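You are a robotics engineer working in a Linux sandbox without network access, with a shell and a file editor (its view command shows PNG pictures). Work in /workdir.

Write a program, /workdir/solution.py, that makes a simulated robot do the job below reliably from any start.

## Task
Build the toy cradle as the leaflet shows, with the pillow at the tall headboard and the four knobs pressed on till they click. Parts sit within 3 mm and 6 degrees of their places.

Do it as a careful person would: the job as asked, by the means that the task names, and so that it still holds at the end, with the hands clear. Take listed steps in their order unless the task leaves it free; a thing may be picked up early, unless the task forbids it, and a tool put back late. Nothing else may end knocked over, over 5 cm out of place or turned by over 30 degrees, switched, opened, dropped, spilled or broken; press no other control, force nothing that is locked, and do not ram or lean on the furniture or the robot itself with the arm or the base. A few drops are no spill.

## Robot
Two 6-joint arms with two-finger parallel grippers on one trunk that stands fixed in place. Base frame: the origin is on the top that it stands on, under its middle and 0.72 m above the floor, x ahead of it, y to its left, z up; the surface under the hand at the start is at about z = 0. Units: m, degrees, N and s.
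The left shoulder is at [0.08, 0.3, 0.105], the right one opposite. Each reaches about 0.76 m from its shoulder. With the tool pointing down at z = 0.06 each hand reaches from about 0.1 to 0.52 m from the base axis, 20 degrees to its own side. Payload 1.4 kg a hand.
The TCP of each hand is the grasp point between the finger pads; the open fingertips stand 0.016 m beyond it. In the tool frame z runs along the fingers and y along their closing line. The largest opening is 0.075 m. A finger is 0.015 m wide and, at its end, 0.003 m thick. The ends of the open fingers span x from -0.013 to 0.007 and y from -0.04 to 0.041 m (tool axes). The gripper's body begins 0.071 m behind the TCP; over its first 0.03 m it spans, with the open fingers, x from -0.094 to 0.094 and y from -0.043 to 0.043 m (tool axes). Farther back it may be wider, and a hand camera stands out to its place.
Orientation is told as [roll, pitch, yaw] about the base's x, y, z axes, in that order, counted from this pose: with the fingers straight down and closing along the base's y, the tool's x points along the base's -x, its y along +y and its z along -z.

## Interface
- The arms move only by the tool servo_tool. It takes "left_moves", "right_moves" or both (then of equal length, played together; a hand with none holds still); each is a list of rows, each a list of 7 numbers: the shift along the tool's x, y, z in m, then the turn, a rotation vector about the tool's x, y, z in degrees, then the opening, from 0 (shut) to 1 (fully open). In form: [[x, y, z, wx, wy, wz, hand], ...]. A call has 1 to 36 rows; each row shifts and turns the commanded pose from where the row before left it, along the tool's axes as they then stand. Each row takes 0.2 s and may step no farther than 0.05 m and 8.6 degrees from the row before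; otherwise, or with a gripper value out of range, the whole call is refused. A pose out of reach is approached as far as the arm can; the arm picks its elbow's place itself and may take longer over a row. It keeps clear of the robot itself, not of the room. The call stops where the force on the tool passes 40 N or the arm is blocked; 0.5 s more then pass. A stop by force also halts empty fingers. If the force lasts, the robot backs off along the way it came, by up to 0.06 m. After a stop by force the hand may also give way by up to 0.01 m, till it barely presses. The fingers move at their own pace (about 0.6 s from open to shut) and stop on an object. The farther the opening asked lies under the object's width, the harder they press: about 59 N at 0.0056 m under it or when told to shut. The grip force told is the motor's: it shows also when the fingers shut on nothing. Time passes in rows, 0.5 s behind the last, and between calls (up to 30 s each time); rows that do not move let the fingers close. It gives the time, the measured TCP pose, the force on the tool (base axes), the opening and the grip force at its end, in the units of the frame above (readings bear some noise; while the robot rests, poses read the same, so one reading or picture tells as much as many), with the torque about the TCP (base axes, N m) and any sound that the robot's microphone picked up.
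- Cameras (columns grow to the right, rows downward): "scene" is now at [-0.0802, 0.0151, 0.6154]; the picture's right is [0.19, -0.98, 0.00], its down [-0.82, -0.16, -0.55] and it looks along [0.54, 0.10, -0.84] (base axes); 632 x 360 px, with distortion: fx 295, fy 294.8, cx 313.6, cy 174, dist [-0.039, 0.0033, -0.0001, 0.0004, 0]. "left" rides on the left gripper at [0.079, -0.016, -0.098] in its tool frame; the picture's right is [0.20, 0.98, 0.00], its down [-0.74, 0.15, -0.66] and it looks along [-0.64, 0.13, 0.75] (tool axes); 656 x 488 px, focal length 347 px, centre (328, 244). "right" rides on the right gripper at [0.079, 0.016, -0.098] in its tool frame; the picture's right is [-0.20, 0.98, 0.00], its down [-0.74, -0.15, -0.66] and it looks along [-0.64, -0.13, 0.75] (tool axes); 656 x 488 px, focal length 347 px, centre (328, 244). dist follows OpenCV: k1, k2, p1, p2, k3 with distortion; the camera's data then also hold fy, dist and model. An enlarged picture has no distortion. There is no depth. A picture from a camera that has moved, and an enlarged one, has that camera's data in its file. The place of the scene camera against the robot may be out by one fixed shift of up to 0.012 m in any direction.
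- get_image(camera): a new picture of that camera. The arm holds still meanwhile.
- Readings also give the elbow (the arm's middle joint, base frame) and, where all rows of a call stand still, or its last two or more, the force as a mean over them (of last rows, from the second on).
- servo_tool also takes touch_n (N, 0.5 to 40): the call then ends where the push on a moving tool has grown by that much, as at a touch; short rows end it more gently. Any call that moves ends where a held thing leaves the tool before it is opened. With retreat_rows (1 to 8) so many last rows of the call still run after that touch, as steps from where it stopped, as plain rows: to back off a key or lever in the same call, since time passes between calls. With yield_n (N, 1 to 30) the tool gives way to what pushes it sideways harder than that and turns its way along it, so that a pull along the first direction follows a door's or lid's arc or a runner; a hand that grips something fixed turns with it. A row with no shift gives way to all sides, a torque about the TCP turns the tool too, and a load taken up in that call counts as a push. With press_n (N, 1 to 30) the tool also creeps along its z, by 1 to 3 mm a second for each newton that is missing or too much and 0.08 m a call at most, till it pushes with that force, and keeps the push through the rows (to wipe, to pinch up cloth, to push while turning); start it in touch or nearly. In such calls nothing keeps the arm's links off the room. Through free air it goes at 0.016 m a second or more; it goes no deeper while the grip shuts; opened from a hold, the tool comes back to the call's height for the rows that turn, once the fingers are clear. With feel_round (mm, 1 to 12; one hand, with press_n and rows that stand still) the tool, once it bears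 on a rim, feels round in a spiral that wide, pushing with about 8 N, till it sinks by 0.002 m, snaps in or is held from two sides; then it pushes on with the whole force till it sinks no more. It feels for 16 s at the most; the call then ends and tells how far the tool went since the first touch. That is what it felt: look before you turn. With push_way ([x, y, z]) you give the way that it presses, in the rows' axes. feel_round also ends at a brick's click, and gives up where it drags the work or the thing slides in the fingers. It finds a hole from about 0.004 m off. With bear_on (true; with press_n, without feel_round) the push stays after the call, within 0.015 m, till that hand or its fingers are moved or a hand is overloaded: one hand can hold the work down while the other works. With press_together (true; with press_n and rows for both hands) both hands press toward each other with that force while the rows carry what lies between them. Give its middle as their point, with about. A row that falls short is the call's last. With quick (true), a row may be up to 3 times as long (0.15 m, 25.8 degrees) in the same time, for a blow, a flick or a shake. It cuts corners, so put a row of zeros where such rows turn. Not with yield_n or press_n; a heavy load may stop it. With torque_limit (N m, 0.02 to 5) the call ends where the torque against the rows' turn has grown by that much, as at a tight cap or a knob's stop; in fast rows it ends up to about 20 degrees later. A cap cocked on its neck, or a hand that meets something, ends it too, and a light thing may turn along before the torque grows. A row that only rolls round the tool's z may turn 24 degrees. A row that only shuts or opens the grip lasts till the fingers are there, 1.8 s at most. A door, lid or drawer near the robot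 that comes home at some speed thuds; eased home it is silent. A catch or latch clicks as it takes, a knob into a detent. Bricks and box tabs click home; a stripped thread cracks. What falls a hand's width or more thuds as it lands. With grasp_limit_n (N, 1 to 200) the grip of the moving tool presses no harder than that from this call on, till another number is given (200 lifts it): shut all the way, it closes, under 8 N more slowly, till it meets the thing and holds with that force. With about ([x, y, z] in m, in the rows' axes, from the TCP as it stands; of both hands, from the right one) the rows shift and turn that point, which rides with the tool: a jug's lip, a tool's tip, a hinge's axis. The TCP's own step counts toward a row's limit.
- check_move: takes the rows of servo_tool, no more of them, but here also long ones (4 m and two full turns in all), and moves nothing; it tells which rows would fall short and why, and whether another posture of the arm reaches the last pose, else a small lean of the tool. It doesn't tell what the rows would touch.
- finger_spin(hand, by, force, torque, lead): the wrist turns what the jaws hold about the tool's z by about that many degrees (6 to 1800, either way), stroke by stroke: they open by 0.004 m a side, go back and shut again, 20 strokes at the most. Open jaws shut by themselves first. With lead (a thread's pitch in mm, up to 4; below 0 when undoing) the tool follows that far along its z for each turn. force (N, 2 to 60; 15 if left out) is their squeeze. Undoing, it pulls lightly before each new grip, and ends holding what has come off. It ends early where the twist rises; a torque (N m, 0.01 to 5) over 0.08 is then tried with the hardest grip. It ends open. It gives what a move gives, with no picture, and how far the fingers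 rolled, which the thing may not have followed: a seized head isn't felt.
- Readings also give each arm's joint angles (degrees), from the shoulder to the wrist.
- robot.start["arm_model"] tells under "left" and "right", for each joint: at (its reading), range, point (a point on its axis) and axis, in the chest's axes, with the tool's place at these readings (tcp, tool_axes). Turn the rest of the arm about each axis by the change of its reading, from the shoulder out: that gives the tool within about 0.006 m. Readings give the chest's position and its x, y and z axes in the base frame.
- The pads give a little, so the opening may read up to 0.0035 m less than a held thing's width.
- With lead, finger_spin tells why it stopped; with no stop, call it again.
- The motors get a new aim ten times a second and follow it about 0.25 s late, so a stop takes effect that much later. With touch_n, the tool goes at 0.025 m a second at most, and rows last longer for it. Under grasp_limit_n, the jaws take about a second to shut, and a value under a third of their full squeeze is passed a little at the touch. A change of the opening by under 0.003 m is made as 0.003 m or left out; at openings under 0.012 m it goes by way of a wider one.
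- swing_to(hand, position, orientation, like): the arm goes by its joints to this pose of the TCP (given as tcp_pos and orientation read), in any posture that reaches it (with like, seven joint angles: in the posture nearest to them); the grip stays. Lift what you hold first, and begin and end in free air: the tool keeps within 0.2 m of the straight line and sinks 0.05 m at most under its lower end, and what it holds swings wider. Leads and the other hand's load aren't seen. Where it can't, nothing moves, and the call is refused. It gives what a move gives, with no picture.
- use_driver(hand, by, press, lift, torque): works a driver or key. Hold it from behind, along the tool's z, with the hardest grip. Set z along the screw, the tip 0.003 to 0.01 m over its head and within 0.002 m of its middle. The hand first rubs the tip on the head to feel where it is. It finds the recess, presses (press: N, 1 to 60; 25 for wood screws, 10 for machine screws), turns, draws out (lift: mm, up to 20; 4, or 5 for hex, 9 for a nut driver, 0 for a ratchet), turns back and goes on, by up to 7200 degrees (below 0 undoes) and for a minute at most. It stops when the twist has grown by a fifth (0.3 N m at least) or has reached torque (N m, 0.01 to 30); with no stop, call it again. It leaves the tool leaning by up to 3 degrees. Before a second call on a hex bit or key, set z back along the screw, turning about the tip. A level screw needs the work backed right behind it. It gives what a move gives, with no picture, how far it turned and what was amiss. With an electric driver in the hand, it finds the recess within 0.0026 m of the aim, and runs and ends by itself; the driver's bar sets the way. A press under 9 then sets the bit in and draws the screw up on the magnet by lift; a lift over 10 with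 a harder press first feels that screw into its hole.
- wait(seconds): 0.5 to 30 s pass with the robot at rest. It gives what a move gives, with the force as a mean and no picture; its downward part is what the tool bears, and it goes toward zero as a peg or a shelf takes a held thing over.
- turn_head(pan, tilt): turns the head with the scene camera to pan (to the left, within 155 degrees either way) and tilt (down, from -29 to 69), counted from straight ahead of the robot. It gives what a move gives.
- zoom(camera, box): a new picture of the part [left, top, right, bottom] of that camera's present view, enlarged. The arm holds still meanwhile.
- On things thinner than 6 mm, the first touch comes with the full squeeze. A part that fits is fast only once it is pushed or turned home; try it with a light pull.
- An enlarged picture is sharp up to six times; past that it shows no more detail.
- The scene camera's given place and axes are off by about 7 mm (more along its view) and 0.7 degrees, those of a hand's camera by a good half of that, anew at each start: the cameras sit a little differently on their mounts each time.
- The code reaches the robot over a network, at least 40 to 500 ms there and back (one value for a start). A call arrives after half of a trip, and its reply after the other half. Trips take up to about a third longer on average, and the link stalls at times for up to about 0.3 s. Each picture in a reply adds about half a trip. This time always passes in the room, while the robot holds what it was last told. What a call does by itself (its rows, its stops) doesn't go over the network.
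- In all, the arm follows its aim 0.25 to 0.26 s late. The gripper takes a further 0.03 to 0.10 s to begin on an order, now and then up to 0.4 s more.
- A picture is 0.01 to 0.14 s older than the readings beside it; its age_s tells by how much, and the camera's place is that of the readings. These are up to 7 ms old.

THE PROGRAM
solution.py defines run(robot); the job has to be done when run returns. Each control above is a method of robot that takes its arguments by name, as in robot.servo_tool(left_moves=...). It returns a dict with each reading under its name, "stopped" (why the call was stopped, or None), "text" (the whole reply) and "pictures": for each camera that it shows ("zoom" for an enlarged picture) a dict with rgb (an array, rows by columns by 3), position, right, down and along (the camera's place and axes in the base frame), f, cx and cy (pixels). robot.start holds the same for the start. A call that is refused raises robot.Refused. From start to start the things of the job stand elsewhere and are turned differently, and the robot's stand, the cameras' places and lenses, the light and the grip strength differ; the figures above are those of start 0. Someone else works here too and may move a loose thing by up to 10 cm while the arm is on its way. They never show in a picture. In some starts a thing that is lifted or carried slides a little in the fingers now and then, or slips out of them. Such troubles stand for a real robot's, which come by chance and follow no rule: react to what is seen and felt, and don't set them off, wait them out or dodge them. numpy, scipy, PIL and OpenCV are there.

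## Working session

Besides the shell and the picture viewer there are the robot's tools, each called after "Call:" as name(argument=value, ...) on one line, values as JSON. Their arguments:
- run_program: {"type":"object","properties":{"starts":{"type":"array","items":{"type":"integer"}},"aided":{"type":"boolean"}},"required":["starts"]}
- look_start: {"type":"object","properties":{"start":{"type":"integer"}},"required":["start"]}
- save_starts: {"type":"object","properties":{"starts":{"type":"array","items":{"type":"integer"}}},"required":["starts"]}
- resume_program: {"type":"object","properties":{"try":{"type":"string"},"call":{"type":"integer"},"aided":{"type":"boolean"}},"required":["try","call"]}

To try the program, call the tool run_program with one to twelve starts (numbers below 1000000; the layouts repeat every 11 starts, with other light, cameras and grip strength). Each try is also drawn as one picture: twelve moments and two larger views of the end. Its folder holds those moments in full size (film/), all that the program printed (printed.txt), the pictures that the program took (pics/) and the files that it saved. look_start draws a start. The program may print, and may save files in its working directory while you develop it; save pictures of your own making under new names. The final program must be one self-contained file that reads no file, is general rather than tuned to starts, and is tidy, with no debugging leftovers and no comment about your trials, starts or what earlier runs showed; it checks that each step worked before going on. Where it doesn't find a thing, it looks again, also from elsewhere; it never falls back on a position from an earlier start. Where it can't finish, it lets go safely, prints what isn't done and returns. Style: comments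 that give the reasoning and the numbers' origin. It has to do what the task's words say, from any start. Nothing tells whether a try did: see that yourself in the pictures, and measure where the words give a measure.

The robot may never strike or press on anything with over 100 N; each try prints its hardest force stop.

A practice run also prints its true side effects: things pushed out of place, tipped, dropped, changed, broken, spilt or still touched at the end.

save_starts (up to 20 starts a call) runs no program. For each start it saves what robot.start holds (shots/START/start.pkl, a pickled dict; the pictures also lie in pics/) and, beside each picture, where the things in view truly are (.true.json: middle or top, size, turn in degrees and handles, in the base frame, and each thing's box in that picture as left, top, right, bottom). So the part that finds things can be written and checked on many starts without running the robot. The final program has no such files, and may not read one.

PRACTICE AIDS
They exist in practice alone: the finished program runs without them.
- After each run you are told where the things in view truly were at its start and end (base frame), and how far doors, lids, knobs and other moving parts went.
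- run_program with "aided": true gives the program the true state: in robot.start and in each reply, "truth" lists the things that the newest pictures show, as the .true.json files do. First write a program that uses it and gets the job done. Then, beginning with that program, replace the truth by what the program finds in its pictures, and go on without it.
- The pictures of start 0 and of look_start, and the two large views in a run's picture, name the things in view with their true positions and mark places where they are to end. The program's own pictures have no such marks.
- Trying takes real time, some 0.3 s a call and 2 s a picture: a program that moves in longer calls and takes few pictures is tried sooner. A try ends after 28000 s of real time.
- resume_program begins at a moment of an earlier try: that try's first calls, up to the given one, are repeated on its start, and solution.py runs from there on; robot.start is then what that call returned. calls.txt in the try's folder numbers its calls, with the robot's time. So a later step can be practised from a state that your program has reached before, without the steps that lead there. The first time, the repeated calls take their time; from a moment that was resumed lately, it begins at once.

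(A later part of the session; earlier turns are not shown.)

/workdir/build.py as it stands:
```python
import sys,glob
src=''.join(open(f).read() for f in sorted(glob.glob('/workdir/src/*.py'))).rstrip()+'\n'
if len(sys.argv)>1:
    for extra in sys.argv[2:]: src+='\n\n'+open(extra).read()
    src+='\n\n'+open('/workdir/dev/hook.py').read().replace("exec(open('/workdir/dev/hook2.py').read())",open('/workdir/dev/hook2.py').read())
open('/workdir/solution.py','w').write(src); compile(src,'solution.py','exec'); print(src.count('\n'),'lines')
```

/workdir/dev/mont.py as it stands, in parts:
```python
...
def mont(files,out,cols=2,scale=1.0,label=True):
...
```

```bash
cd /workdir; cat src/h_job.py | sed -n 340,664p
```

```text
            self.descend(arm, goal(), HOVER)
            arm.lower(self.home_in(arm, goal, points, HOVER, 0.8 * MM, look))
            self.release(arm, thing, floor, seat.pose, LET_FALL)
        else:
            self.descend(arm, goal(), 1.5 * HOVER)
            for _ in range(4):
                clicks = arm.clicks
                arm.lower(self.home_in(arm, goal, points, HOVER, 0.5 * MM, look) + 5 * MM)
                if height() > ENTRY[kind] - 3 * MM:
                    # A peg may stick on its chamfer, as friction keeps the joints from giving way. Rocking frees them.
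                    arm.shake(arm.aim(goal(ENTRY[kind] - 5 * MM)), [0.9] * 6)
                if height() < ENTRY[kind] - 3 * MM:
                    break
                arm.glide([arm.raised(arm.joints, 1.5 * HOVER)])
                floor.loosen(NUDGED)
                thing.loosen(2 * GRIPPED)
                self.misses += 1
            else:
                raise Setback("the " + kind + " didn't find its seat")
            self.sink(arm, goal, height)
            # The wrist is too weak to press a knob that is held from the side; that one gets a new grip on its peg.
            if kind == "knob" and thing.grip.from_above():
                return self.press(arm, thing, seat, clicks)
            arm.relax()
            self.release(arm, thing, floor, seat.pose @ frame(turn[:3, :3]), LET_GO)
        floor.loosen(NUDGED)
        return self.check_seat(arm, thing, seat)

    def sink(self, arm, goal, height):
        """Goes straight down to the seat and a little beyond, rocking the joints so that none sticks.

        A rail may hang on the peg of a leaning spindle; small shifts to all sides then let it find the hole.
        """
        for left in np.linspace(height(), -1.5 * MM, 2 + int(height() / (3 * MM)))[1:]:
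            arm.shake(arm.aim(goal(left)), [0.9, 0.9])
        for turn in range(0, 360, 90):
            if height() > 3 * MM:
                arm.shake(arm.aim(shift(*rz(turn) @ [3 * MM, 0, 0]) @ goal(-1.5 * MM)), [1.2, 1.2, 1.0, 1.0])
        if height() > 4 * MM:
            raise Setback("a part sticks above its seat")

    def press(self, arm, thing, seat, clicks):
        """Pushes a knob on, ever harder till it clicks, which tells more than a picture would, and lets go.

        The knobs stand beyond the rockers' flat soles, so a plumb push would rock the cradle and shake the
        mattress. This one slants to meet the table 10 mm farther in along the cradle and 18 mm across it. Play and
        flex let the hand drift in by 4 mm; more means sliding, a drift back means rocking, and it steers against both.
        """
        rest, start = arm.joints + arm.sag, apply(arm.pose(), PINCH)
        inward_and_down = self.floor.pose()[:3, :3] * -np.r_[np.sign(seat.pose[:2, 3]), 1]
        slant, steering, deepest = np.array([0.08, 0.14]), np.zeros(2), np.zeros(2)
        for force in range(6, 46, 2):
            if arm.clicks > clicks:
                break
            arm.play([rest + arm.wind_up(inward_and_down @ np.r_[slant * force + steering, force])] * 2)
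            drift = (apply(arm.pose(), PINCH) - start) @ inward_and_down[:, :2]
            deepest = np.clip(drift, deepest, 4 * MM)
            steering += 0.2 / MM * (deepest - drift)
        arm.play(list(np.linspace(arm.command, rest, 8)[1:]))
        if arm.clicks == clicks:
            raise Setback("the knob didn't click")
        arm.relax()
        self.take(thing, seat)
        self.release(arm, thing, self.floor, seat.pose, IN_ITS_HOLE)
        self.floor.loosen(NUDGED)

    def press_anew(self, thing, seat):
        """Takes hold of a knob that sits loose on its peg, and presses it on."""
        source = Station(self, thing, thing.pose(), False)
        ways = source.ways([grip for grip in GRIPS["knob"] if grip.from_above()])
        if not ways:
            raise Setback("the knob can't be reached from above")
        _, arm, grip = ways[0]
        clicks = arm.clicks
        self.seize(source, arm, grip)
        self.press(arm, thing, seat, clicks)

    def stroke(self, thing, seat):
        """Slides the mattress home under the fingertips, as they can't grip it in the cradle.

        They press lightly, so that the cradle stays put, and go 3 mm farther, as the foam springs back by that.
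        """
        way = self.floor.pose()[:3, :3] @ ((seat.pose - thing.local())[:3, 3] * [1, 1, 0])
        way *= min(norm(way) + 3 * MM, 13 * MM) / max(norm(way), MM)
        _, arm, grip = self.stroking(thing, self.floor.pose() @ seat.pose, way)
        self.strokes += 1
        if not arm:
            raise Setback("the mattress can't be reached")

        def goal():
            return shift(*-way / 2) @ self.floor.pose() @ seat.pose @ grip.hold

        def look():
            self.look([arm.camera], [(self.floor, (NUDGED,))])

        arm.opening = grip.opening
        self.approach(arm, goal(), 0.11, self.floor)
        look()
        self.descend(arm, goal(), HOVER)
        arm.lower(self.home_in(arm, goal, np.array([[0, 0, FINGERTIP]]), HOVER, MM, look))
        rest, end, force = arm.joints, apply(arm.pose(), PINCH) + way - [0, 0, MM], np.array([0, 0, -3.5])
        for _ in range(12):
            arm.shake(rest + arm.wind_up(force), [0.8, 0.8])
            left = end - apply(arm.pose(), PINCH)
            if left @ way < 0.3 * MM * norm(way):
                break
            force = np.clip(force + 0.2 / MM * left, -6, [6, 6, -3])
        arm.relax()
        self.ascend(arm)
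        thing.put(self.floor, seat.pose, LET_FALL)
        self.check_seat(arm, thing, seat)

    def misfit(self, thing, seat):
        """How far a part lies from its seat, as a share of the 3 mm and 6 degrees allowed."""
        offs = [twist(inv(seat.pose @ frame(rz(spin))) @ thing.local()) for spin in SPINS[thing.kind]]
        turns = [1, 1, thing.kind not in TURNED]
        return min(max(norm(off[:3]) / (3 * MM), norm(off[3:] * turns) / (6 * DEG)) for off in offs)

    def allowance(self, thing):
        """The misfit at which a part sits. The mattress is the hardest to measure, and a stroke may not better it."""
        return (0.62, 0.62, SITS, SITS, 0.9, 0.9, 1.2)[self.strokes] if thing.kind == "mattress" else SITS

    def check_seat(self, arm, thing, seat):
        """A doubtful part gets a second look with the arm out of the way.

        So does the mattress, whose shaded sides would let it pass for askew; that is tried only if it isn't seen flat.
        """
        floor, mattress = (self.floor, (NUDGED, SHOVED)), thing.kind == "mattress"
        pair = [floor, (thing, () if mattress else (ASKEW,))]
        seen = self.look([arm.camera, self.scene], pair)[1]
        if not seen or mattress or self.misfit(thing, seat) > 0.6:
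            self.park(arm)
            thing.loosen(LET_FALL * mattress)
            seen = (self.look([self.scene], pair)[1]
                    or self.look([self.scene], [floor, (thing, (ASKEW, 2 * ASKEW))])[1] or seen)
        if not seen:
            raise lose(thing)
        if thing.kind == "knob" or self.misfit(thing, seat) > self.allowance(thing):
            raise Setback("the " + thing.kind + " doesn't sit right")
        self.take(thing, seat)

    def take(self, thing, seat):
        """Counts a part as built in. Pegs hold it more exactly than any picture tells."""
        thing.seat = seat
        if thing.kind != "mattress":
            spin = heading((inv(seat.pose) @ thing.local())[:3, 0])
            thing.put(self.floor, seat.pose @ frame(rz(180 * round(spin / 180))), IN_ITS_HOLE)

    # ---- the whole

    def open_seats(self, step):
        """A step's free seats, the farthest first, so that none is reached over."""
        taken = [thing.seat for thing in self.sought]
        return sorted((seat for seat in step if seat not in taken),
                      key=lambda seat: -norm((self.floor.pose() @ seat.pose)[:2, 3]))

    def targets(self, thing, seats):
        return [Station(self, thing, self.floor.pose() @ seat.pose, True) for seat in seats]

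    def moves(self, things, seats):
        return [Move(Station(self, thing, thing.pose(), False), target)
                for thing in things for target in self.targets(thing, seats)]

    def choose_head_end(self):
        """The floor's ends are alike, so the headboard goes where boards and mattress are best got in."""

        def effort(step, most):
            return min([most] + [move.cost for move in self.moves(self.of_kind(step[0].kind), step)])

        costs = []
        for _ in range(2):
            self.floor.put(None, self.floor.pose() @ frame(rz(180)), NUDGED)
            # The mattress is easily laid down for another grip, which caps its cost.
            costs.append(effort(STEPS[0], 50) + effort(STEPS[1], 50) + effort(STEPS[3], 8))
        if costs[0] < costs[1]:
            self.floor.put(None, self.floor.pose() @ frame(rz(180)), NUDGED)

    def deliver(self, thing, seats):
        """Fits a held part into the first seat that it can reach as it is held; failing that, it needs a new grip."""
        arm, grip, targets = thing.parent, as_held(thing), self.targets(thing, seats)
        seat = next((seat for seat, target in zip(seats, targets) if target.best(arm, grip)[0] < math.inf), None)
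        self.fumbles += 1
        if seat and self.fumbles < 6 and self.misses < 8:
            self.fit_in(arm, thing, seat)
        else:
            self.put_aside(thing, targets)

    def fetch(self, things, seats):
        """Picks up the one of these parts that is easiest to bring, if need be to put it down for another grip."""
        moves = self.moves(things, seats)
        move = min(moves, key=lambda move: move.cost)
        source = move.source
        if move.cost > (20 if source.thing.parent else 5):
            self.park(*self.arms)
            targets = [other.target for other in moves if other.source.thing is source.thing]
            ways = source.ways(GRIPS[source.thing.kind])
            cost, arm, grip, spot = self.stopover(source.thing, ways, targets, self.scene.whole())
            if cost + 2 < move.cost:
                self.pick(source, arm, grip)
                self.set_down(arm, source.thing, spot)
                return True
        if move.cost < math.inf:
            self.pick(source, move.arm, move.grip)
            self.deliver(source.thing, [seats[moves.index(move) % len(seats)]])
        return move.cost < math.inf

    def advance(self, step):
        """Does the next thing toward filling a seat of this step."""
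        kind = step[0].kind
        needed = [thing for thing in self.sought if not thing.found and thing.kind in ("floor", "holder", kind)]
        if needed:
            self.find(needed)
        if not self.floor.found:
            raise DeadEnd("the cradle's floor isn't to be seen")
        seats, spare = self.open_seats(step), [thing for thing in self.of_kind(kind) if not thing.seat]
        for thing in spare:
            if thing.held():
                with contextlib.suppress(Setback):
                    self.check_hold(thing.parent, thing)
                return self.deliver(thing, seats) if thing.held() else None
            if thing.parent is self.floor:
                seat = min(seats, key=lambda seat: self.misfit(thing, seat))
                if kind == "knob" and self.misfit(thing, seat) < 1.7:
                    return self.press_anew(thing, seat)
                if self.misfit(thing, seat) <= self.allowance(thing):
                    return self.take(thing, seat)
                if kind == "mattress" and self.misfit(thing, seat) < 4 and self.strokes < 6:
                    return self.stroke(thing, seat)
        # A part on its side needs the most room, so it goes first, to whichever seat suits it.
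        lying, standing = [thing for thing in spare if thing.lies()], [thing for thing in spare if not thing.lies()]
        if not any(things and places and self.fetch(things, places)
                   for things, places in ((lying, seats), (standing, seats[:1]), (standing, seats[1:]))):
            for thing in spare:
                if thing.strayed:
                    self.inspect(thing)
            raise DeadEnd("there is no way to bring the " + kind if spare else "no " + kind + " is to be seen")

    def back_off(self):
        """After a setback: notes what the hands no longer hold, and lifts them clear."""
        for arm in self.arms:
            arm.relax()
            thing = self.in_hand(arm)
            if thing and not thing.grip.holds(arm.width):
                lose(thing)
            if not self.in_hand(arm) and not arm.opening and arm.width > 3 * MM:
                # Whatever is caught in the fingers is let go here, or it might later fall beyond the table's edge.
                arm.open(arm.width + 18 * MM)
            self.ascend(arm)

    def persist(self, task, done, tries):
        """Repeats a task till something is done; gives the last trouble if it never is, or at the third dead end."""
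        trouble, dead_ends = "it took too many tries", 0
        for _ in range(tries):
            try:
                task()
                if done():
                    return None
            except (Setback, self.robot.Refused) as setback:
                trouble, dead_ends = str(setback), dead_ends + isinstance(setback, DeadEnd)
                with contextlib.suppress(Setback, self.robot.Refused):
                    self.back_off()
                if dead_ends == 3:
                    break
        return trouble

    def assemble(self):
        """Fills the seats in the leaflet's order; gives the trouble that stopped it, if any."""
        for step in STEPS:
            while self.open_seats(step):
                count, self.tried, self.misses, self.strokes = len(self.open_seats(step)), [], 0, 0
                trouble = self.persist(lambda: self.advance(step), lambda: len(self.open_seats(step)) < count, 20)
                if trouble:
                    return trouble
        return None

    def recheck_mattress(self):
        """The mattress lies loose. If later steps have shaken it nearly out of place, its seat opens again."""
        thing = self.of_kind("mattress")[0]
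        before = thing.local()
        thing.loosen(LET_FALL)
        self.look([self.scene], [(self.floor, (NUDGED, SHOVED)), (thing, ())])
        if differs(thing, before, thing.local(), 1.2, 2) and self.misfit(thing, thing.seat) > 0.85:
            thing.seat = None
        return thing.seat is not None

    def withdraw(self):
        for thing in self.things:
            if thing.held():
                self.put_aside(thing)
        self.park(*self.arms)

    def audit(self):
        """A last look at the cradle, with the arms away; names the parts that are missing or out of place."""
        faults = [seat.kind + " not fitted" for step in STEPS for seat in self.open_seats(step)]
        built = [thing for thing in self.things if thing.seat]
        if built:
            shot = self.close_up(self.scene, self.floor)
            self.see(shot, self.scene, self.floor, (NUDGED, SHOVED))
            for thing in built:
                thing.loosen(spread(0.7, 1))
                if self.see(shot, self.scene, thing) == 0 or self.misfit(thing, thing.seat) > 1:
                    faults.append(thing.kind + " seems out of place")
        return faults

    def finish(self, trouble=None):
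        for _ in range(3):
            trouble = trouble or self.assemble()
            self.persist(self.withdraw, lambda: True, 4)
            if trouble or self.recheck_mattress():
                break
        faults = self.audit()
        if faults:
            print("Not done: " + ", ".join(faults) + ("; " + trouble if trouble else ""))
        else:
            print("The cradle is built.")

    def build(self):
        trouble = self.persist(self.survey, lambda: self.floor.found, 3)
        if not trouble:
            self.choose_head_end()
        self.finish(trouble and "the cradle's floor wasn't found")


def run(robot):
    Builder(robot).build()
```

```bash
cd /workdir; ls runs/054_start64/pics | grep png | sort -n | awk -F_ '$1>=430 && $1<=760' | tr '\n' ' '; cat mont.py
```

```text
430_left.png 431_zoom.png 433_left.png 434_zoom.png 439_left.png 440_zoom.png 443_zoom.png 447_zoom.png 448_left.png 449_left.png 453_left.png 455_left.png 458_left.png 468_left.png 469_zoom.png 471_zoom.png 474_zoom.png 475_left.png 476_left.png 481_left.png 485_left.png 487_left.png 494_left.png 495_zoom.png 497_zoom.png 498_left.png 499_left.png 500_zoom.png 504_left.png 505_zoom.png 508_left.png 509_zoom.png 521_left.png 522_zoom.png 524_zoom.png 525_left.png 526_left.png 530_left.png 532_left.png 534_left.png 542_left.png 543_zoom.png 545_zoom.png 546_left.png 547_left.png 548_zoom.png 552_left.png 553_zoom.png 555_left.png 556_zoom.png 568_left.png 569_zoom.png 573_zoom.png 574_right.png 575_right.png 579_right.png 583_right.png 590_right.png 591_zoom.png 593_zoom.png 594_right.png 595_right.png 596_zoom.png 601_right.png 602_zoom.png 604_right.png 605_zoom.png 607_right.png 608_zoom.png 610_right.png 611_zoom.png 613_right.png 614_zoom.png 616_right.png 617_zoom.png 619_right.png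 620_zoom.png 622_right.png 623_zoom.png 631_right.png 632_zoom.png 635_right.png 636_zoom.png 638_right.png 639_zoom.png 647_right.png 648_zoom.png 650_right.png 651_zoom.png 653_right.png 654_zoom.png 656_right.png 657_zoom.png 659_right.png 660_zoom.png 662_right.png 663_zoom.png 665_right.png 666_zoom.png 669_right.png 670_zoom.png 678_right.png 679_zoom.png 681_right.png 682_zoom.png 684_right.png 685_zoom.png 695_right.png 696_zoom.png 698_zoom.png 699_right.png 700_right.png 701_zoom.png 705_right.png 706_zoom.png 708_right.png 709_zoom.png 724_right.png 725_zoom.png 727_zoom.png 728_right.png 729_right.png 730_zoom.png 734_right.png 735_zoom.png 737_right.png 738_zoom.png 740_right.png 741_zoom.png 756_right.png 757_zoom.png 759_zoom.png 760_right.png import sys,cv2,numpy as np
def mont(files,out,cols=2,scale=1.0,label=True):
    ims=[]
    for f in files:
        im=cv2.imread(f) if isinstance(f,str) else f
        if scale!=1: im=cv2.resize(im,None,fx=scale,fy=scale,interpolation=cv2.INTER_AREA if scale<1 else cv2.INTER_CUBIC)
        if label and isinstance(f,str): cv2.putText(im,f.split('/')[-1][:-4],(3,14),0,0.5,(0,255,255),1)
        ims.append(im)
    h=max(i.shape[0] for i in ims); w=max(i.shape[1] for i in ims)
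    rows=(len(ims)+cols-1)//cols
    M=np.zeros((rows*h,cols*w,3),np.uint8)
    for k,i in enumerate(ims):
        M[k//cols*h:k//cols*h+i.shape[0],k%cols*w:k%cols*w+i.shape[1]]=i
    cv2.imwrite(out,M)
if __name__=='__main__':
    mont(sys.argv[4:],sys.argv[1],int(sys.argv[2]),float(sys.argv[3]))
```

```bash
cd /workdir/runs/054_start64/pics; python3 /workdir/mont.py /workdir/tmp/m1.png 3 0.75 508_left.png 509_zoom.png 521_left.png 522_zoom.png 552_left.png 553_zoom.png 555_left.png 556_zoom.png 568_left.png 569_zoom.png 573_zoom.png 596_zoom.png; python3 -c "
import cv2;print(cv2.imread('/workdir/tmp/m1.png').shape)"
```

```text
(1464, 1476, 3)
```

View /workdir/tmp/m1.png

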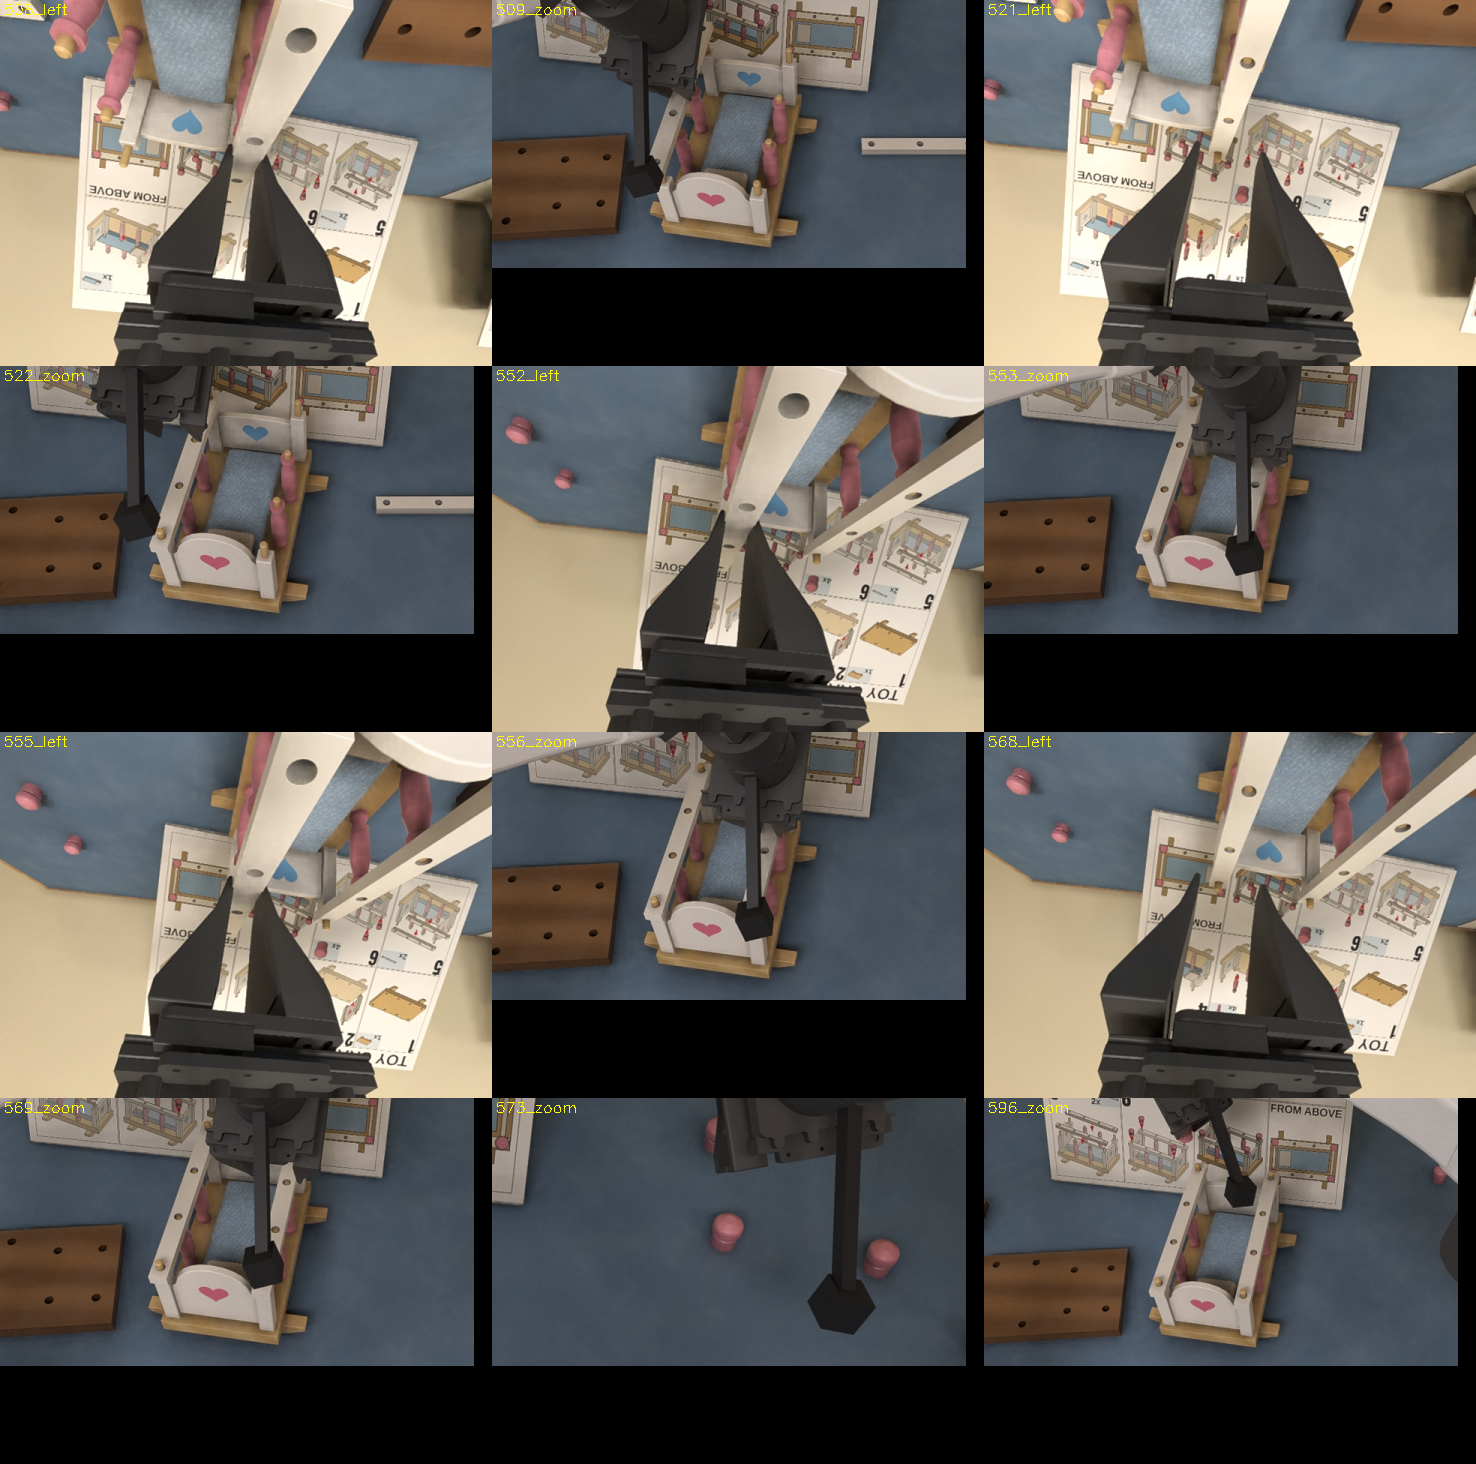

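```bash
cd /workdir/runs/054_start64/pics; python3 /workdir/mont.py /workdir/tmp/m1.png 4 0.6 601_right.png 602_zoom.png 622_right.png 623_zoom.png 631_right.png 632_zoom.png 638_right.png 639_zoom.png 647_right.png 648_zoom.png 665_right.png 666_zoom.png 669_right.png 670_zoom.png 684_right.png 685_zoom.png 695_right.png 696_zoom.png 700_right.png 701_zoom.png; ls | grep png | sort -n | awk -F_ '$1>760' | tr '\n' ' ' | sed 's/.png//g; s/_right/r/g; s/_left/l/g; s/_zoom/z/g; s/_scene/s/g'
```

```text
761r 762z 766r 767z 769r 770z 772r 773z 775r 776z 784r 785z 787r 788z 790r 791z 793r 794z 810z 811r 812r 816r 820r 822r 828r 829z 831z 832r 833r 834z 839r 840z 842r 843z 845r 846z 848r 849z 851r 852z 875z 876r 877r 881r 885r 888r 893r 894z 896z 897r 898r 899z 903r 904z 906r 907z 915r 916z 918r 919z 921r 922z 930r 931z 933r 934z 937r 938z 946r 947z 957r 958z 960z 961r 962r 963z 967r 968z 970r 971z 979r 980z 982r 983z 991r 992z 995r 996z 998r 999z 1007r 1008z 1010r 1011z 1013r 1014z 1024r 1025z 1027z 1029r 1033r 1041r 1042z 1047z 1048l 1049l 1053l 1057l 1059l 1065l 1066z 1068z 1069l 1070l 1071z 1075l 1076z 1078l 1079z 1081l 1082z 1097l 1098z 1100z 1101l 1102l 1103z 1107l 1108z 1110l 1111z 1113l 1114z 1116l 1117z 1149l 1150z 1152z 1153l 1154l 1155z 1158l 1159z 1161z 1162l 1163l 1164z 1168l 1169z 1171l 1172z 1175l 1176z 1190l 1191z 1193z 1194l 1195l 1196z 1200l 1201z 1203l 1204z 1206l 1207z 1214l 1215z 1217l 1218z 1230l 1231z 1233z 1235l 1240l 1242l 1248l 1249z 1251z 1252l 1253l 1257l 1261l 1263l 1269l 1270z 1272z 1273l 1274l 1275z 1279l 1280z 1282l 1283z 1285l 1286z 1311z 1312r 1313r 1317r 1321r 1323r 1325r 1331r 1332z 1334z 1335r 1336r 1337z 1341r 1342z 1344r 1345z 1353r 1354z 1362r 1363z 1366r 1367z 1369r 1370z 1388z 1389z 
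```

View /workdir/tmp/m1.png

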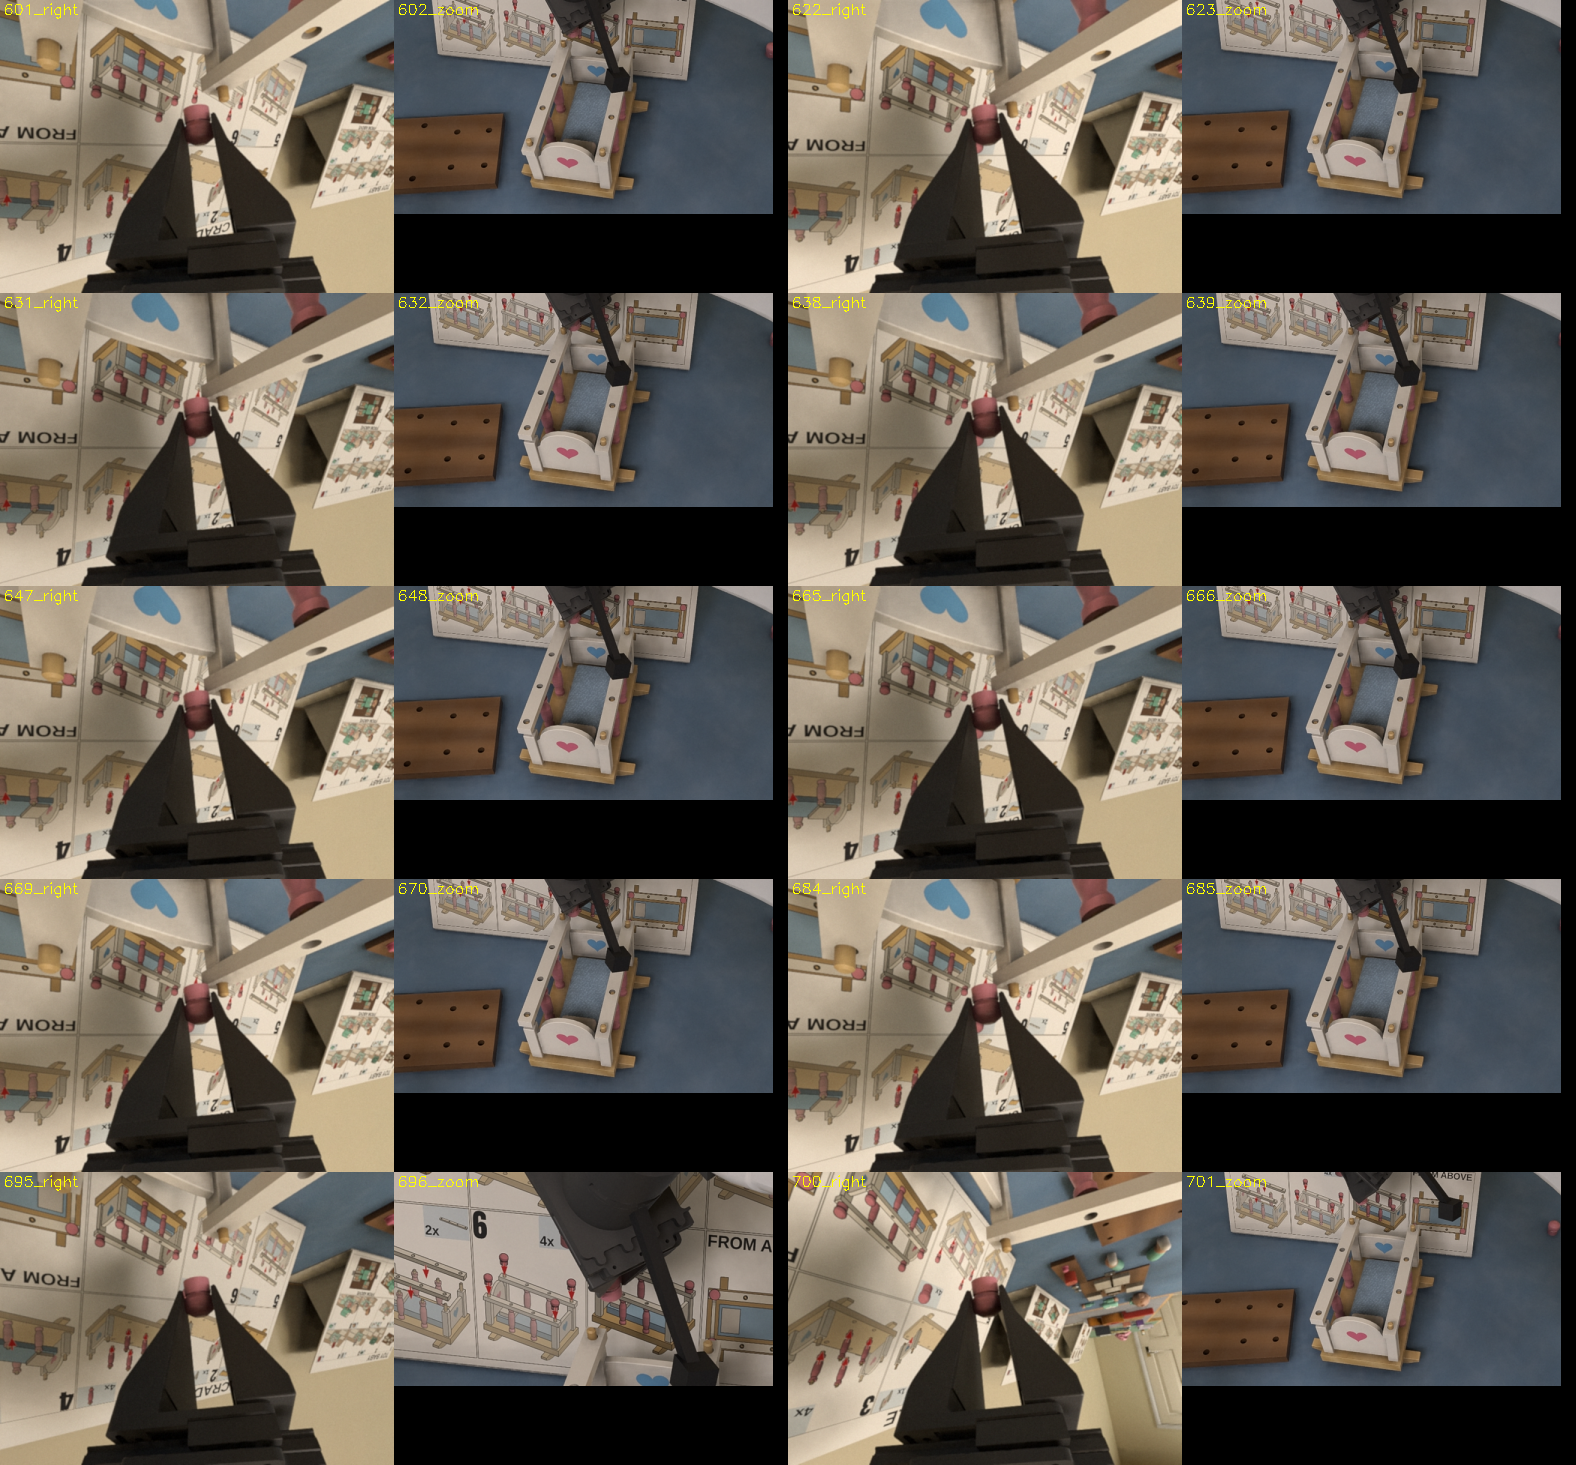

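```bash
cd /workdir/runs/054_start64/pics; python3 - <<'E'
import sys; sys.path.insert(0,'/workdir')
import cv2
from mont import mont
ims=[]
for n in (601,604,607,610,613,616,619,622,631,635,638,647):
    im=cv2.imread(f'{n}_right.png')[110:260,260:430]
    im=cv2.resize(im,None,fx=2.2,fy=2.2,interpolation=cv2.INTER_CUBIC); cv2.putText(im,str(n),(3,14),0,0.5,(0,0,255),1); ims.append(im)
mont(ims,'/workdir/tmp/m1.png',4)
mont(['623_zoom.png','632_zoom.png'],'/workdir/tmp/m2.png',2,1.2)
E
awk '$1>=530 && $1<=600' ../calls.txt | awk '{printf "%s:%s:%s ", $1,$2,substr($4,1,3)}'; cat 622_right.json; cat 631_right.json
```

```text
530:1295.6:ser 531:1297.4:ser 532:1302.6:ser 533:1302.7:get 534:1302.9:zoo 535:1305.8:ser 536:1305.9:zoo 537:1306.1:get 538:1306.4:get 539:1306.7:zoo 540:1313.5:ser 541:1319.9:ser 542:1326.5:ser 543:1326.5:get 544:1326.9:zoo 545:1333.7:ser 546:1333.8:get 547:1334.2:zoo 548:1341.1:ser 549:1341.2:get 550:1341.6:zoo 551:1348.6:ser 552:1348.7:get 553:1349.1:zoo 554:1356.0:ser 555:1356.1:get 556:1356.5:zoo 557:1363.2:ser 558:1363.3:get 559:1363.7:zoo 560:1370.5:ser 561:1370.6:get 562:1371.0:zoo 563:1377.7:ser 564:1377.8:get 565:1378.2:zoo 566:1379.5:ser 567:1380.8:ser 568:1382.0:ser 569:1383.2:ser 570:1386.6:ser 571:1387.6:ser 572:1394.2:ser 573:1394.3:get 574:1394.7:zoo 575:1401.7:ser 576:1401.7:get 577:1402.2:zoo 578:1409.1:ser 579:1409.2:get 580:1409.6:zoo 581:1411.1:ser 582:1412.3:ser 583:1413.5:ser 584:1414.7:ser 585:1418.1:ser 586:1419.1:ser 587:1425.7:ser 588:1425.8:get 589:1426.2:zoo 590:1433.1:ser 591:1433.2:get 592:1433.7:zoo 593:1440.6:ser 594:1440.7:get 595:1441.1:zoo 596:1448.1:ser 597:1448.2:get 598:1448.7:zoo 599:1455.6:ser 600:1455.7:get {"position": [0.3196, 0.034, 0.1608], "right": [-0.4504, 0.8877, 0.0957], "down": [0.1892, -0.0099, 0.9819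], "along": [0.8726, 0.4604, -0.1635], "f": 347.0, "cx": 328.0, "cy": 244.0, "age_s": 0.048}{"position": [0.3212, 0.0341, 0.1606], "right": [-0.4497, 0.8881, 0.0951], "down": [0.188, -0.01, 0.9821], "along": [0.8731, 0.4596, -0.1624], "f": 347.0, "cx": 328.0, "cy": 244.0, "age_s": 0.03}
```

View /workdir/tmp/m1.png

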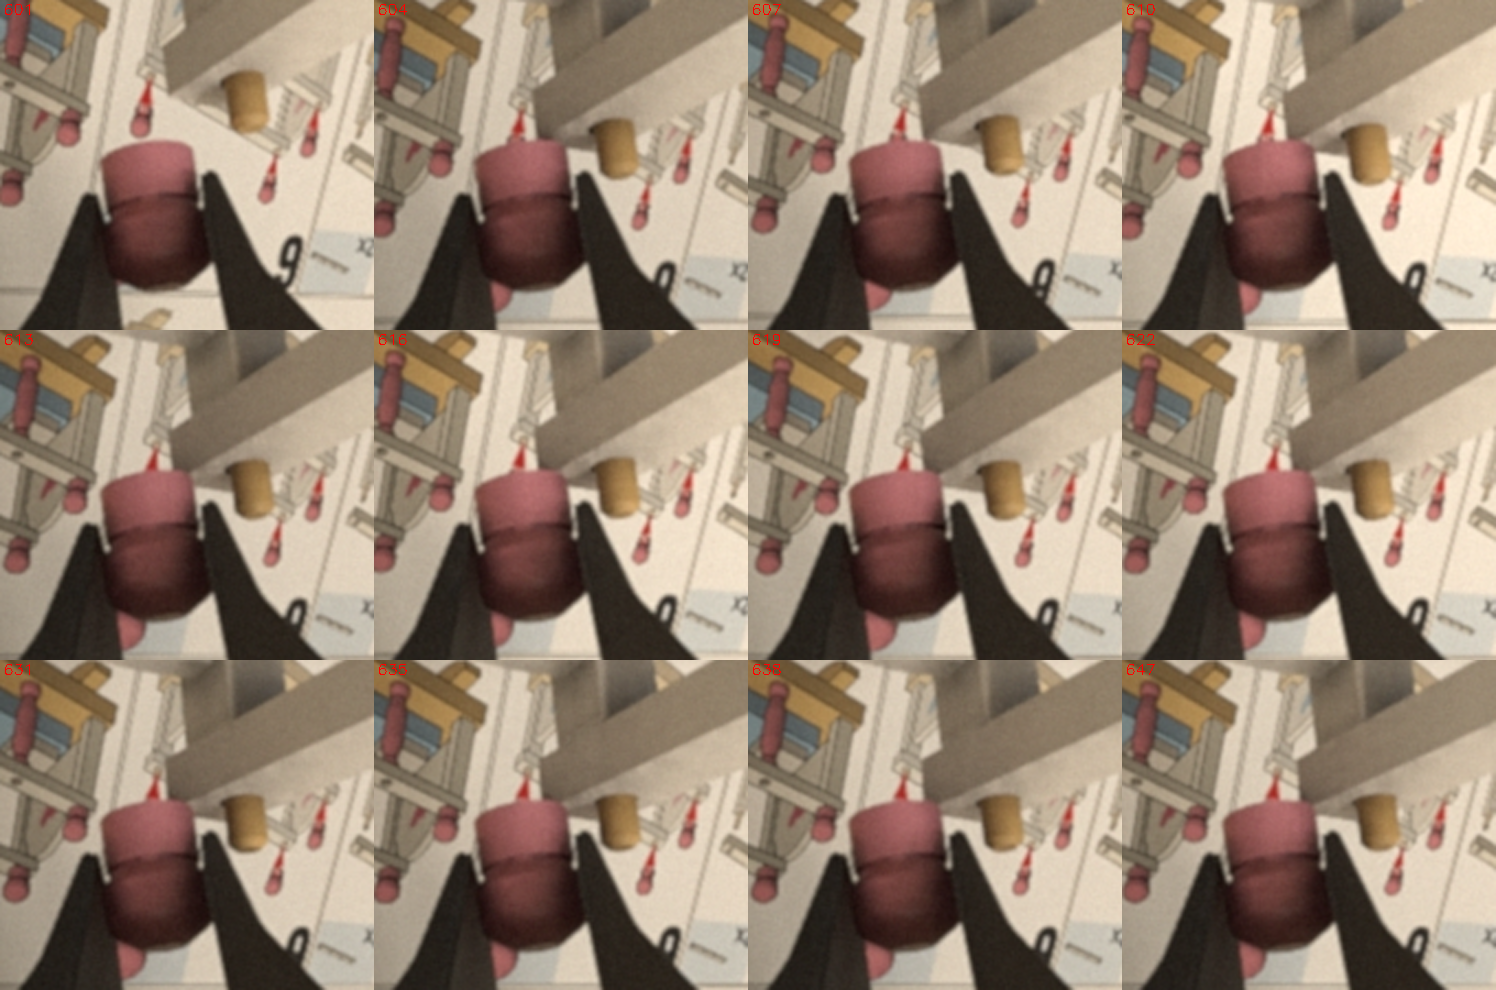

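View /workdir/tmp/m2.png

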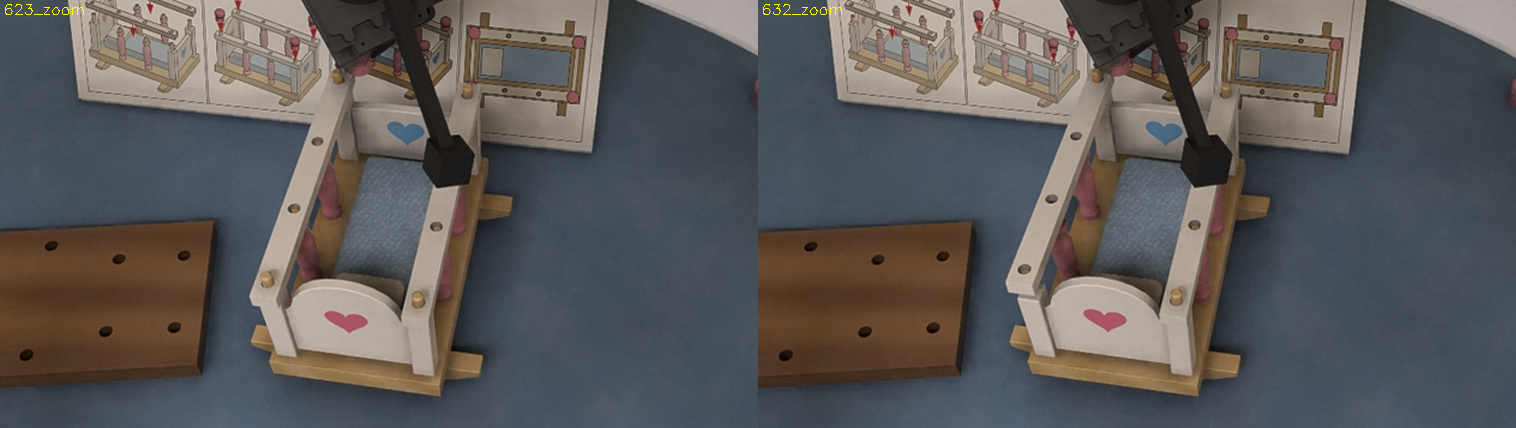

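```bash
cd /workdir; python3 build.py dev; cat dev/hook.py | head -120; cat dev/st.py
```

```text
2329 lines
# dev instrumentation, appended by build.py in dev builds only
import time as _t, pickle as _p, traceback as _tb, os as _os
np.set_printoptions(precision=2,suppress=True,linewidth=200)
_CPU=_t.process_time()+700; _LOG=None; _N=[0]; _CALL=[0]; _CLOCK=[0]
def say(*a):
    global _LOG
    if _LOG is None: _LOG=open('log.txt','w')
    print('%4d'%_CALL[0],*a,file=_LOG,flush=True)
def tw(x): return np.r_[x[:3]*1000,x[3:]/DEG]
def brief(P): return '(%.1f %.1f %.1f yaw %.1f lean %.1f)'%(*(P[:3,3]*1000),heading(P[:3,0]),lean(P))
def label(t): return getattr(t,'kind',None) or getattr(t,'hand',None) or getattr(t,'name','?')
def _draw(fit,txt):
    im=fit.shot.rgb[:,:,::-1].astype(np.uint8).copy(); m=fit.marks
    if len(m)>=8:
        for u,h in zip(m.shot.project(m.points)[0],fit.hits): cv2.circle(im,tuple((u*4).round().astype(int)),4,(0,255,0) if h else (0,0,255),-1,cv2.LINE_AA,2)
    cv2.putText(im,txt,(3,im.shape[0]-6),0,0.5,(0,255,255),1); _os.makedirs('fits',exist_ok=True); cv2.imwrite('fits/%03d.jpg'%_N[0],im,[1,80])
def _wrap(cls,name,after=None,before=None):
    f=getattr(cls,name)
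    def g(*a,**k):
        try:
            if before: before(*a,**k)
        except Exception: say('HOOKERR',_tb.format_exc())
        try: r=f(*a,**k)
        except Exception as e:
            if not getattr(e,'_said',0): e._said=1; say('!!',name,type(e).__name__,e, '' if isinstance(e,Setback) else _tb.format_exc())
            raise
        try:
            if after: after(r,*a,**k)
        except Exception: say('HOOKERR',_tb.format_exc())
        return r
    setattr(cls,name,g)
def _m(fit,w,shot,cam,thing,extra=None):
    _N[0]+=1; t='#%d %s sees %s n=%d sup %.2f fill %.2f sur %.1f%s'%(_N[0],cam.name,label(thing),len(fit.marks),fit.support,fit.fill(),fit.surprise,'' if extra is None else ' +%.0f'%(extra[0]*1000))
    say('     ',t,tw(fit.twist)); _draw(fit,t); _keep(fit,t)
import zlib as _z
_wrap(Shot,'__init__',lambda r,s,p,pose,t: setattr(s,'crc',_z.crc32(np.ascontiguousarray(p['rgb']).tobytes())))
def _keep(fit,t):
    s=fit.shot; _P(open('fits/%03d.pkl'%_N[0],'wb')).dump(dict(t=t,crc=s.crc,f=s.f,middle=s.middle,pose=s.pose,bodies=fit.bodies,others=fit.others,anchor=fit.anchor,prior=fit.prior,twist=fit.twist))
_wrap(World,'measure',_m)
_wrap(World,'see',lambda r,w,s,c,t,*a,**k: r or say('      see ->',r,label(t)))
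_wrap(World,'guesses',lambda r,w,s,k,*a,**kk: say('guess',[('%.2f'%sc,brief(p)) for sc,p in r.items()]))
_wrap(World,'seek',lambda r,w,c,o,t,*a,**k: say('seek',t.kind,r,brief(t.pose())))
class _Spy:
    def __init__(s,r): s._r=r; s.truth={}
    def __getattr__(s,n):
        f=getattr(s._r,n)
        if n in('start','Refused'): return f
        def g(**k):
            if _t.process_time()>_CPU: raise RuntimeError('dev limit')
            r=f(**k); _CALL[0]+=1; _CLOCK[0]=r.get('clock',_CLOCK[0])
            odd=[l for l in r['text'].split('\n') if l and not l.startswith(('left_','right_','chest','head pan','clock','left joints allow','right joints allow'))] if n not in('zoom','get_image') else []
            if odd or r['stopped']: say('   >>',n,r['stopped'],odd)
            if r.get('truth'): s.truth=r['truth']
            return r
        return g
exec(open('/workdir/dev/hook2.py').read())
_run=run
def run(robot):
    t=_t.process_time()
    try: _run(_Spy(robot))
    except Exception as e: say('CRASH',_tb.format_exc()); print('CRASH',repr(e)[:80])
    finally: say('END clock',_CLOCK[0],'cpu %.0f'%(_t.process_time()-t))
# offline access to saved states: exec after off.py
import io
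_SEATS=sum(STEPS,[])
def load(run,call,k=0):
    robot=Fake(k)
    class U(pickle.Unpickler):
        def persistent_load(s,i):
            a,_,b=i.partition(' ')
            if a=='solid': return SHAPES[b.split(':')[0]][int(b.split(':')[1])]
            return robot if a=='robot' else json.loads(b) if a=='lens' else _SEATS[int(b)] if a=='seat' else SHAPES[b] if a=='shape' else globals()[i]
    return U(open(call if run is None else glob.glob('/workdir/runs/%s*/state/%s.pkl'%(run,call))[0],'rb')).load()
def tw(x): return np.r_[x[:3]*1000,x[3:]/DEG]
def draw(fit,s=1):
    im=cv2.resize(fit.shot.rgb[:,:,::-1].astype(np.uint8),None,fx=s,fy=s,interpolation=cv2.INTER_CUBIC); m=fit.marks
    if len(m)>=8:
        for u,h in zip(m.shot.project(m.points)[0],fit.hits): cv2.circle(im,tuple(((u+.5)*s*4-2).round().astype(int)),4,(0,255,0) if h else (0,0,255),-1,cv2.LINE_AA,2)
    return im

import zlib,os
_CRC={}
def picture(run,crc):
    d='/workdir/runs/'+run
    if run not in _CRC:
        if not os.path.exists(d+'/crc.json'): json.dump({zlib.crc32(np.ascontiguousarray(cv2.imread(f)[:,:,::-1]).tobytes()):f for f in glob.glob(d+'/pics/*.png')},open(d+'/crc.json','w'))
        _CRC[run]=json.load(open(d+'/crc.json'))
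    return cv2.imread(_CRC[run][str(crc)])[:,:,::-1].copy()
def refit(run,n,prior=None):
    d=load(None,'/workdir/runs/%s/fits/%03d.pkl'%(run,n)); m=d['middle']+.5
    s=shot_of(run,d)
    return Fit(s,d['bodies'],d['others'],d['anchor'],d['prior'] if prior is None else prior),d

_TINT={}; NOTINT=[0]
def shot_of(run,d):
    cam=d['t'].split()[1]; m=d['middle']+.5
    if (run,cam) not in _TINT: _TINT[run,cam]=colour_cast(loadpic('/workdir/runs/%s/pics/000_%s'%(run.replace('027','026'),cam)))
    return Shot(dict(rgb=picture(run,d['crc']),f=d['f'],cx=m[0],cy=m[1]),d['pose'],_TINT[run,cam]*(1-NOTINT[0]))
```

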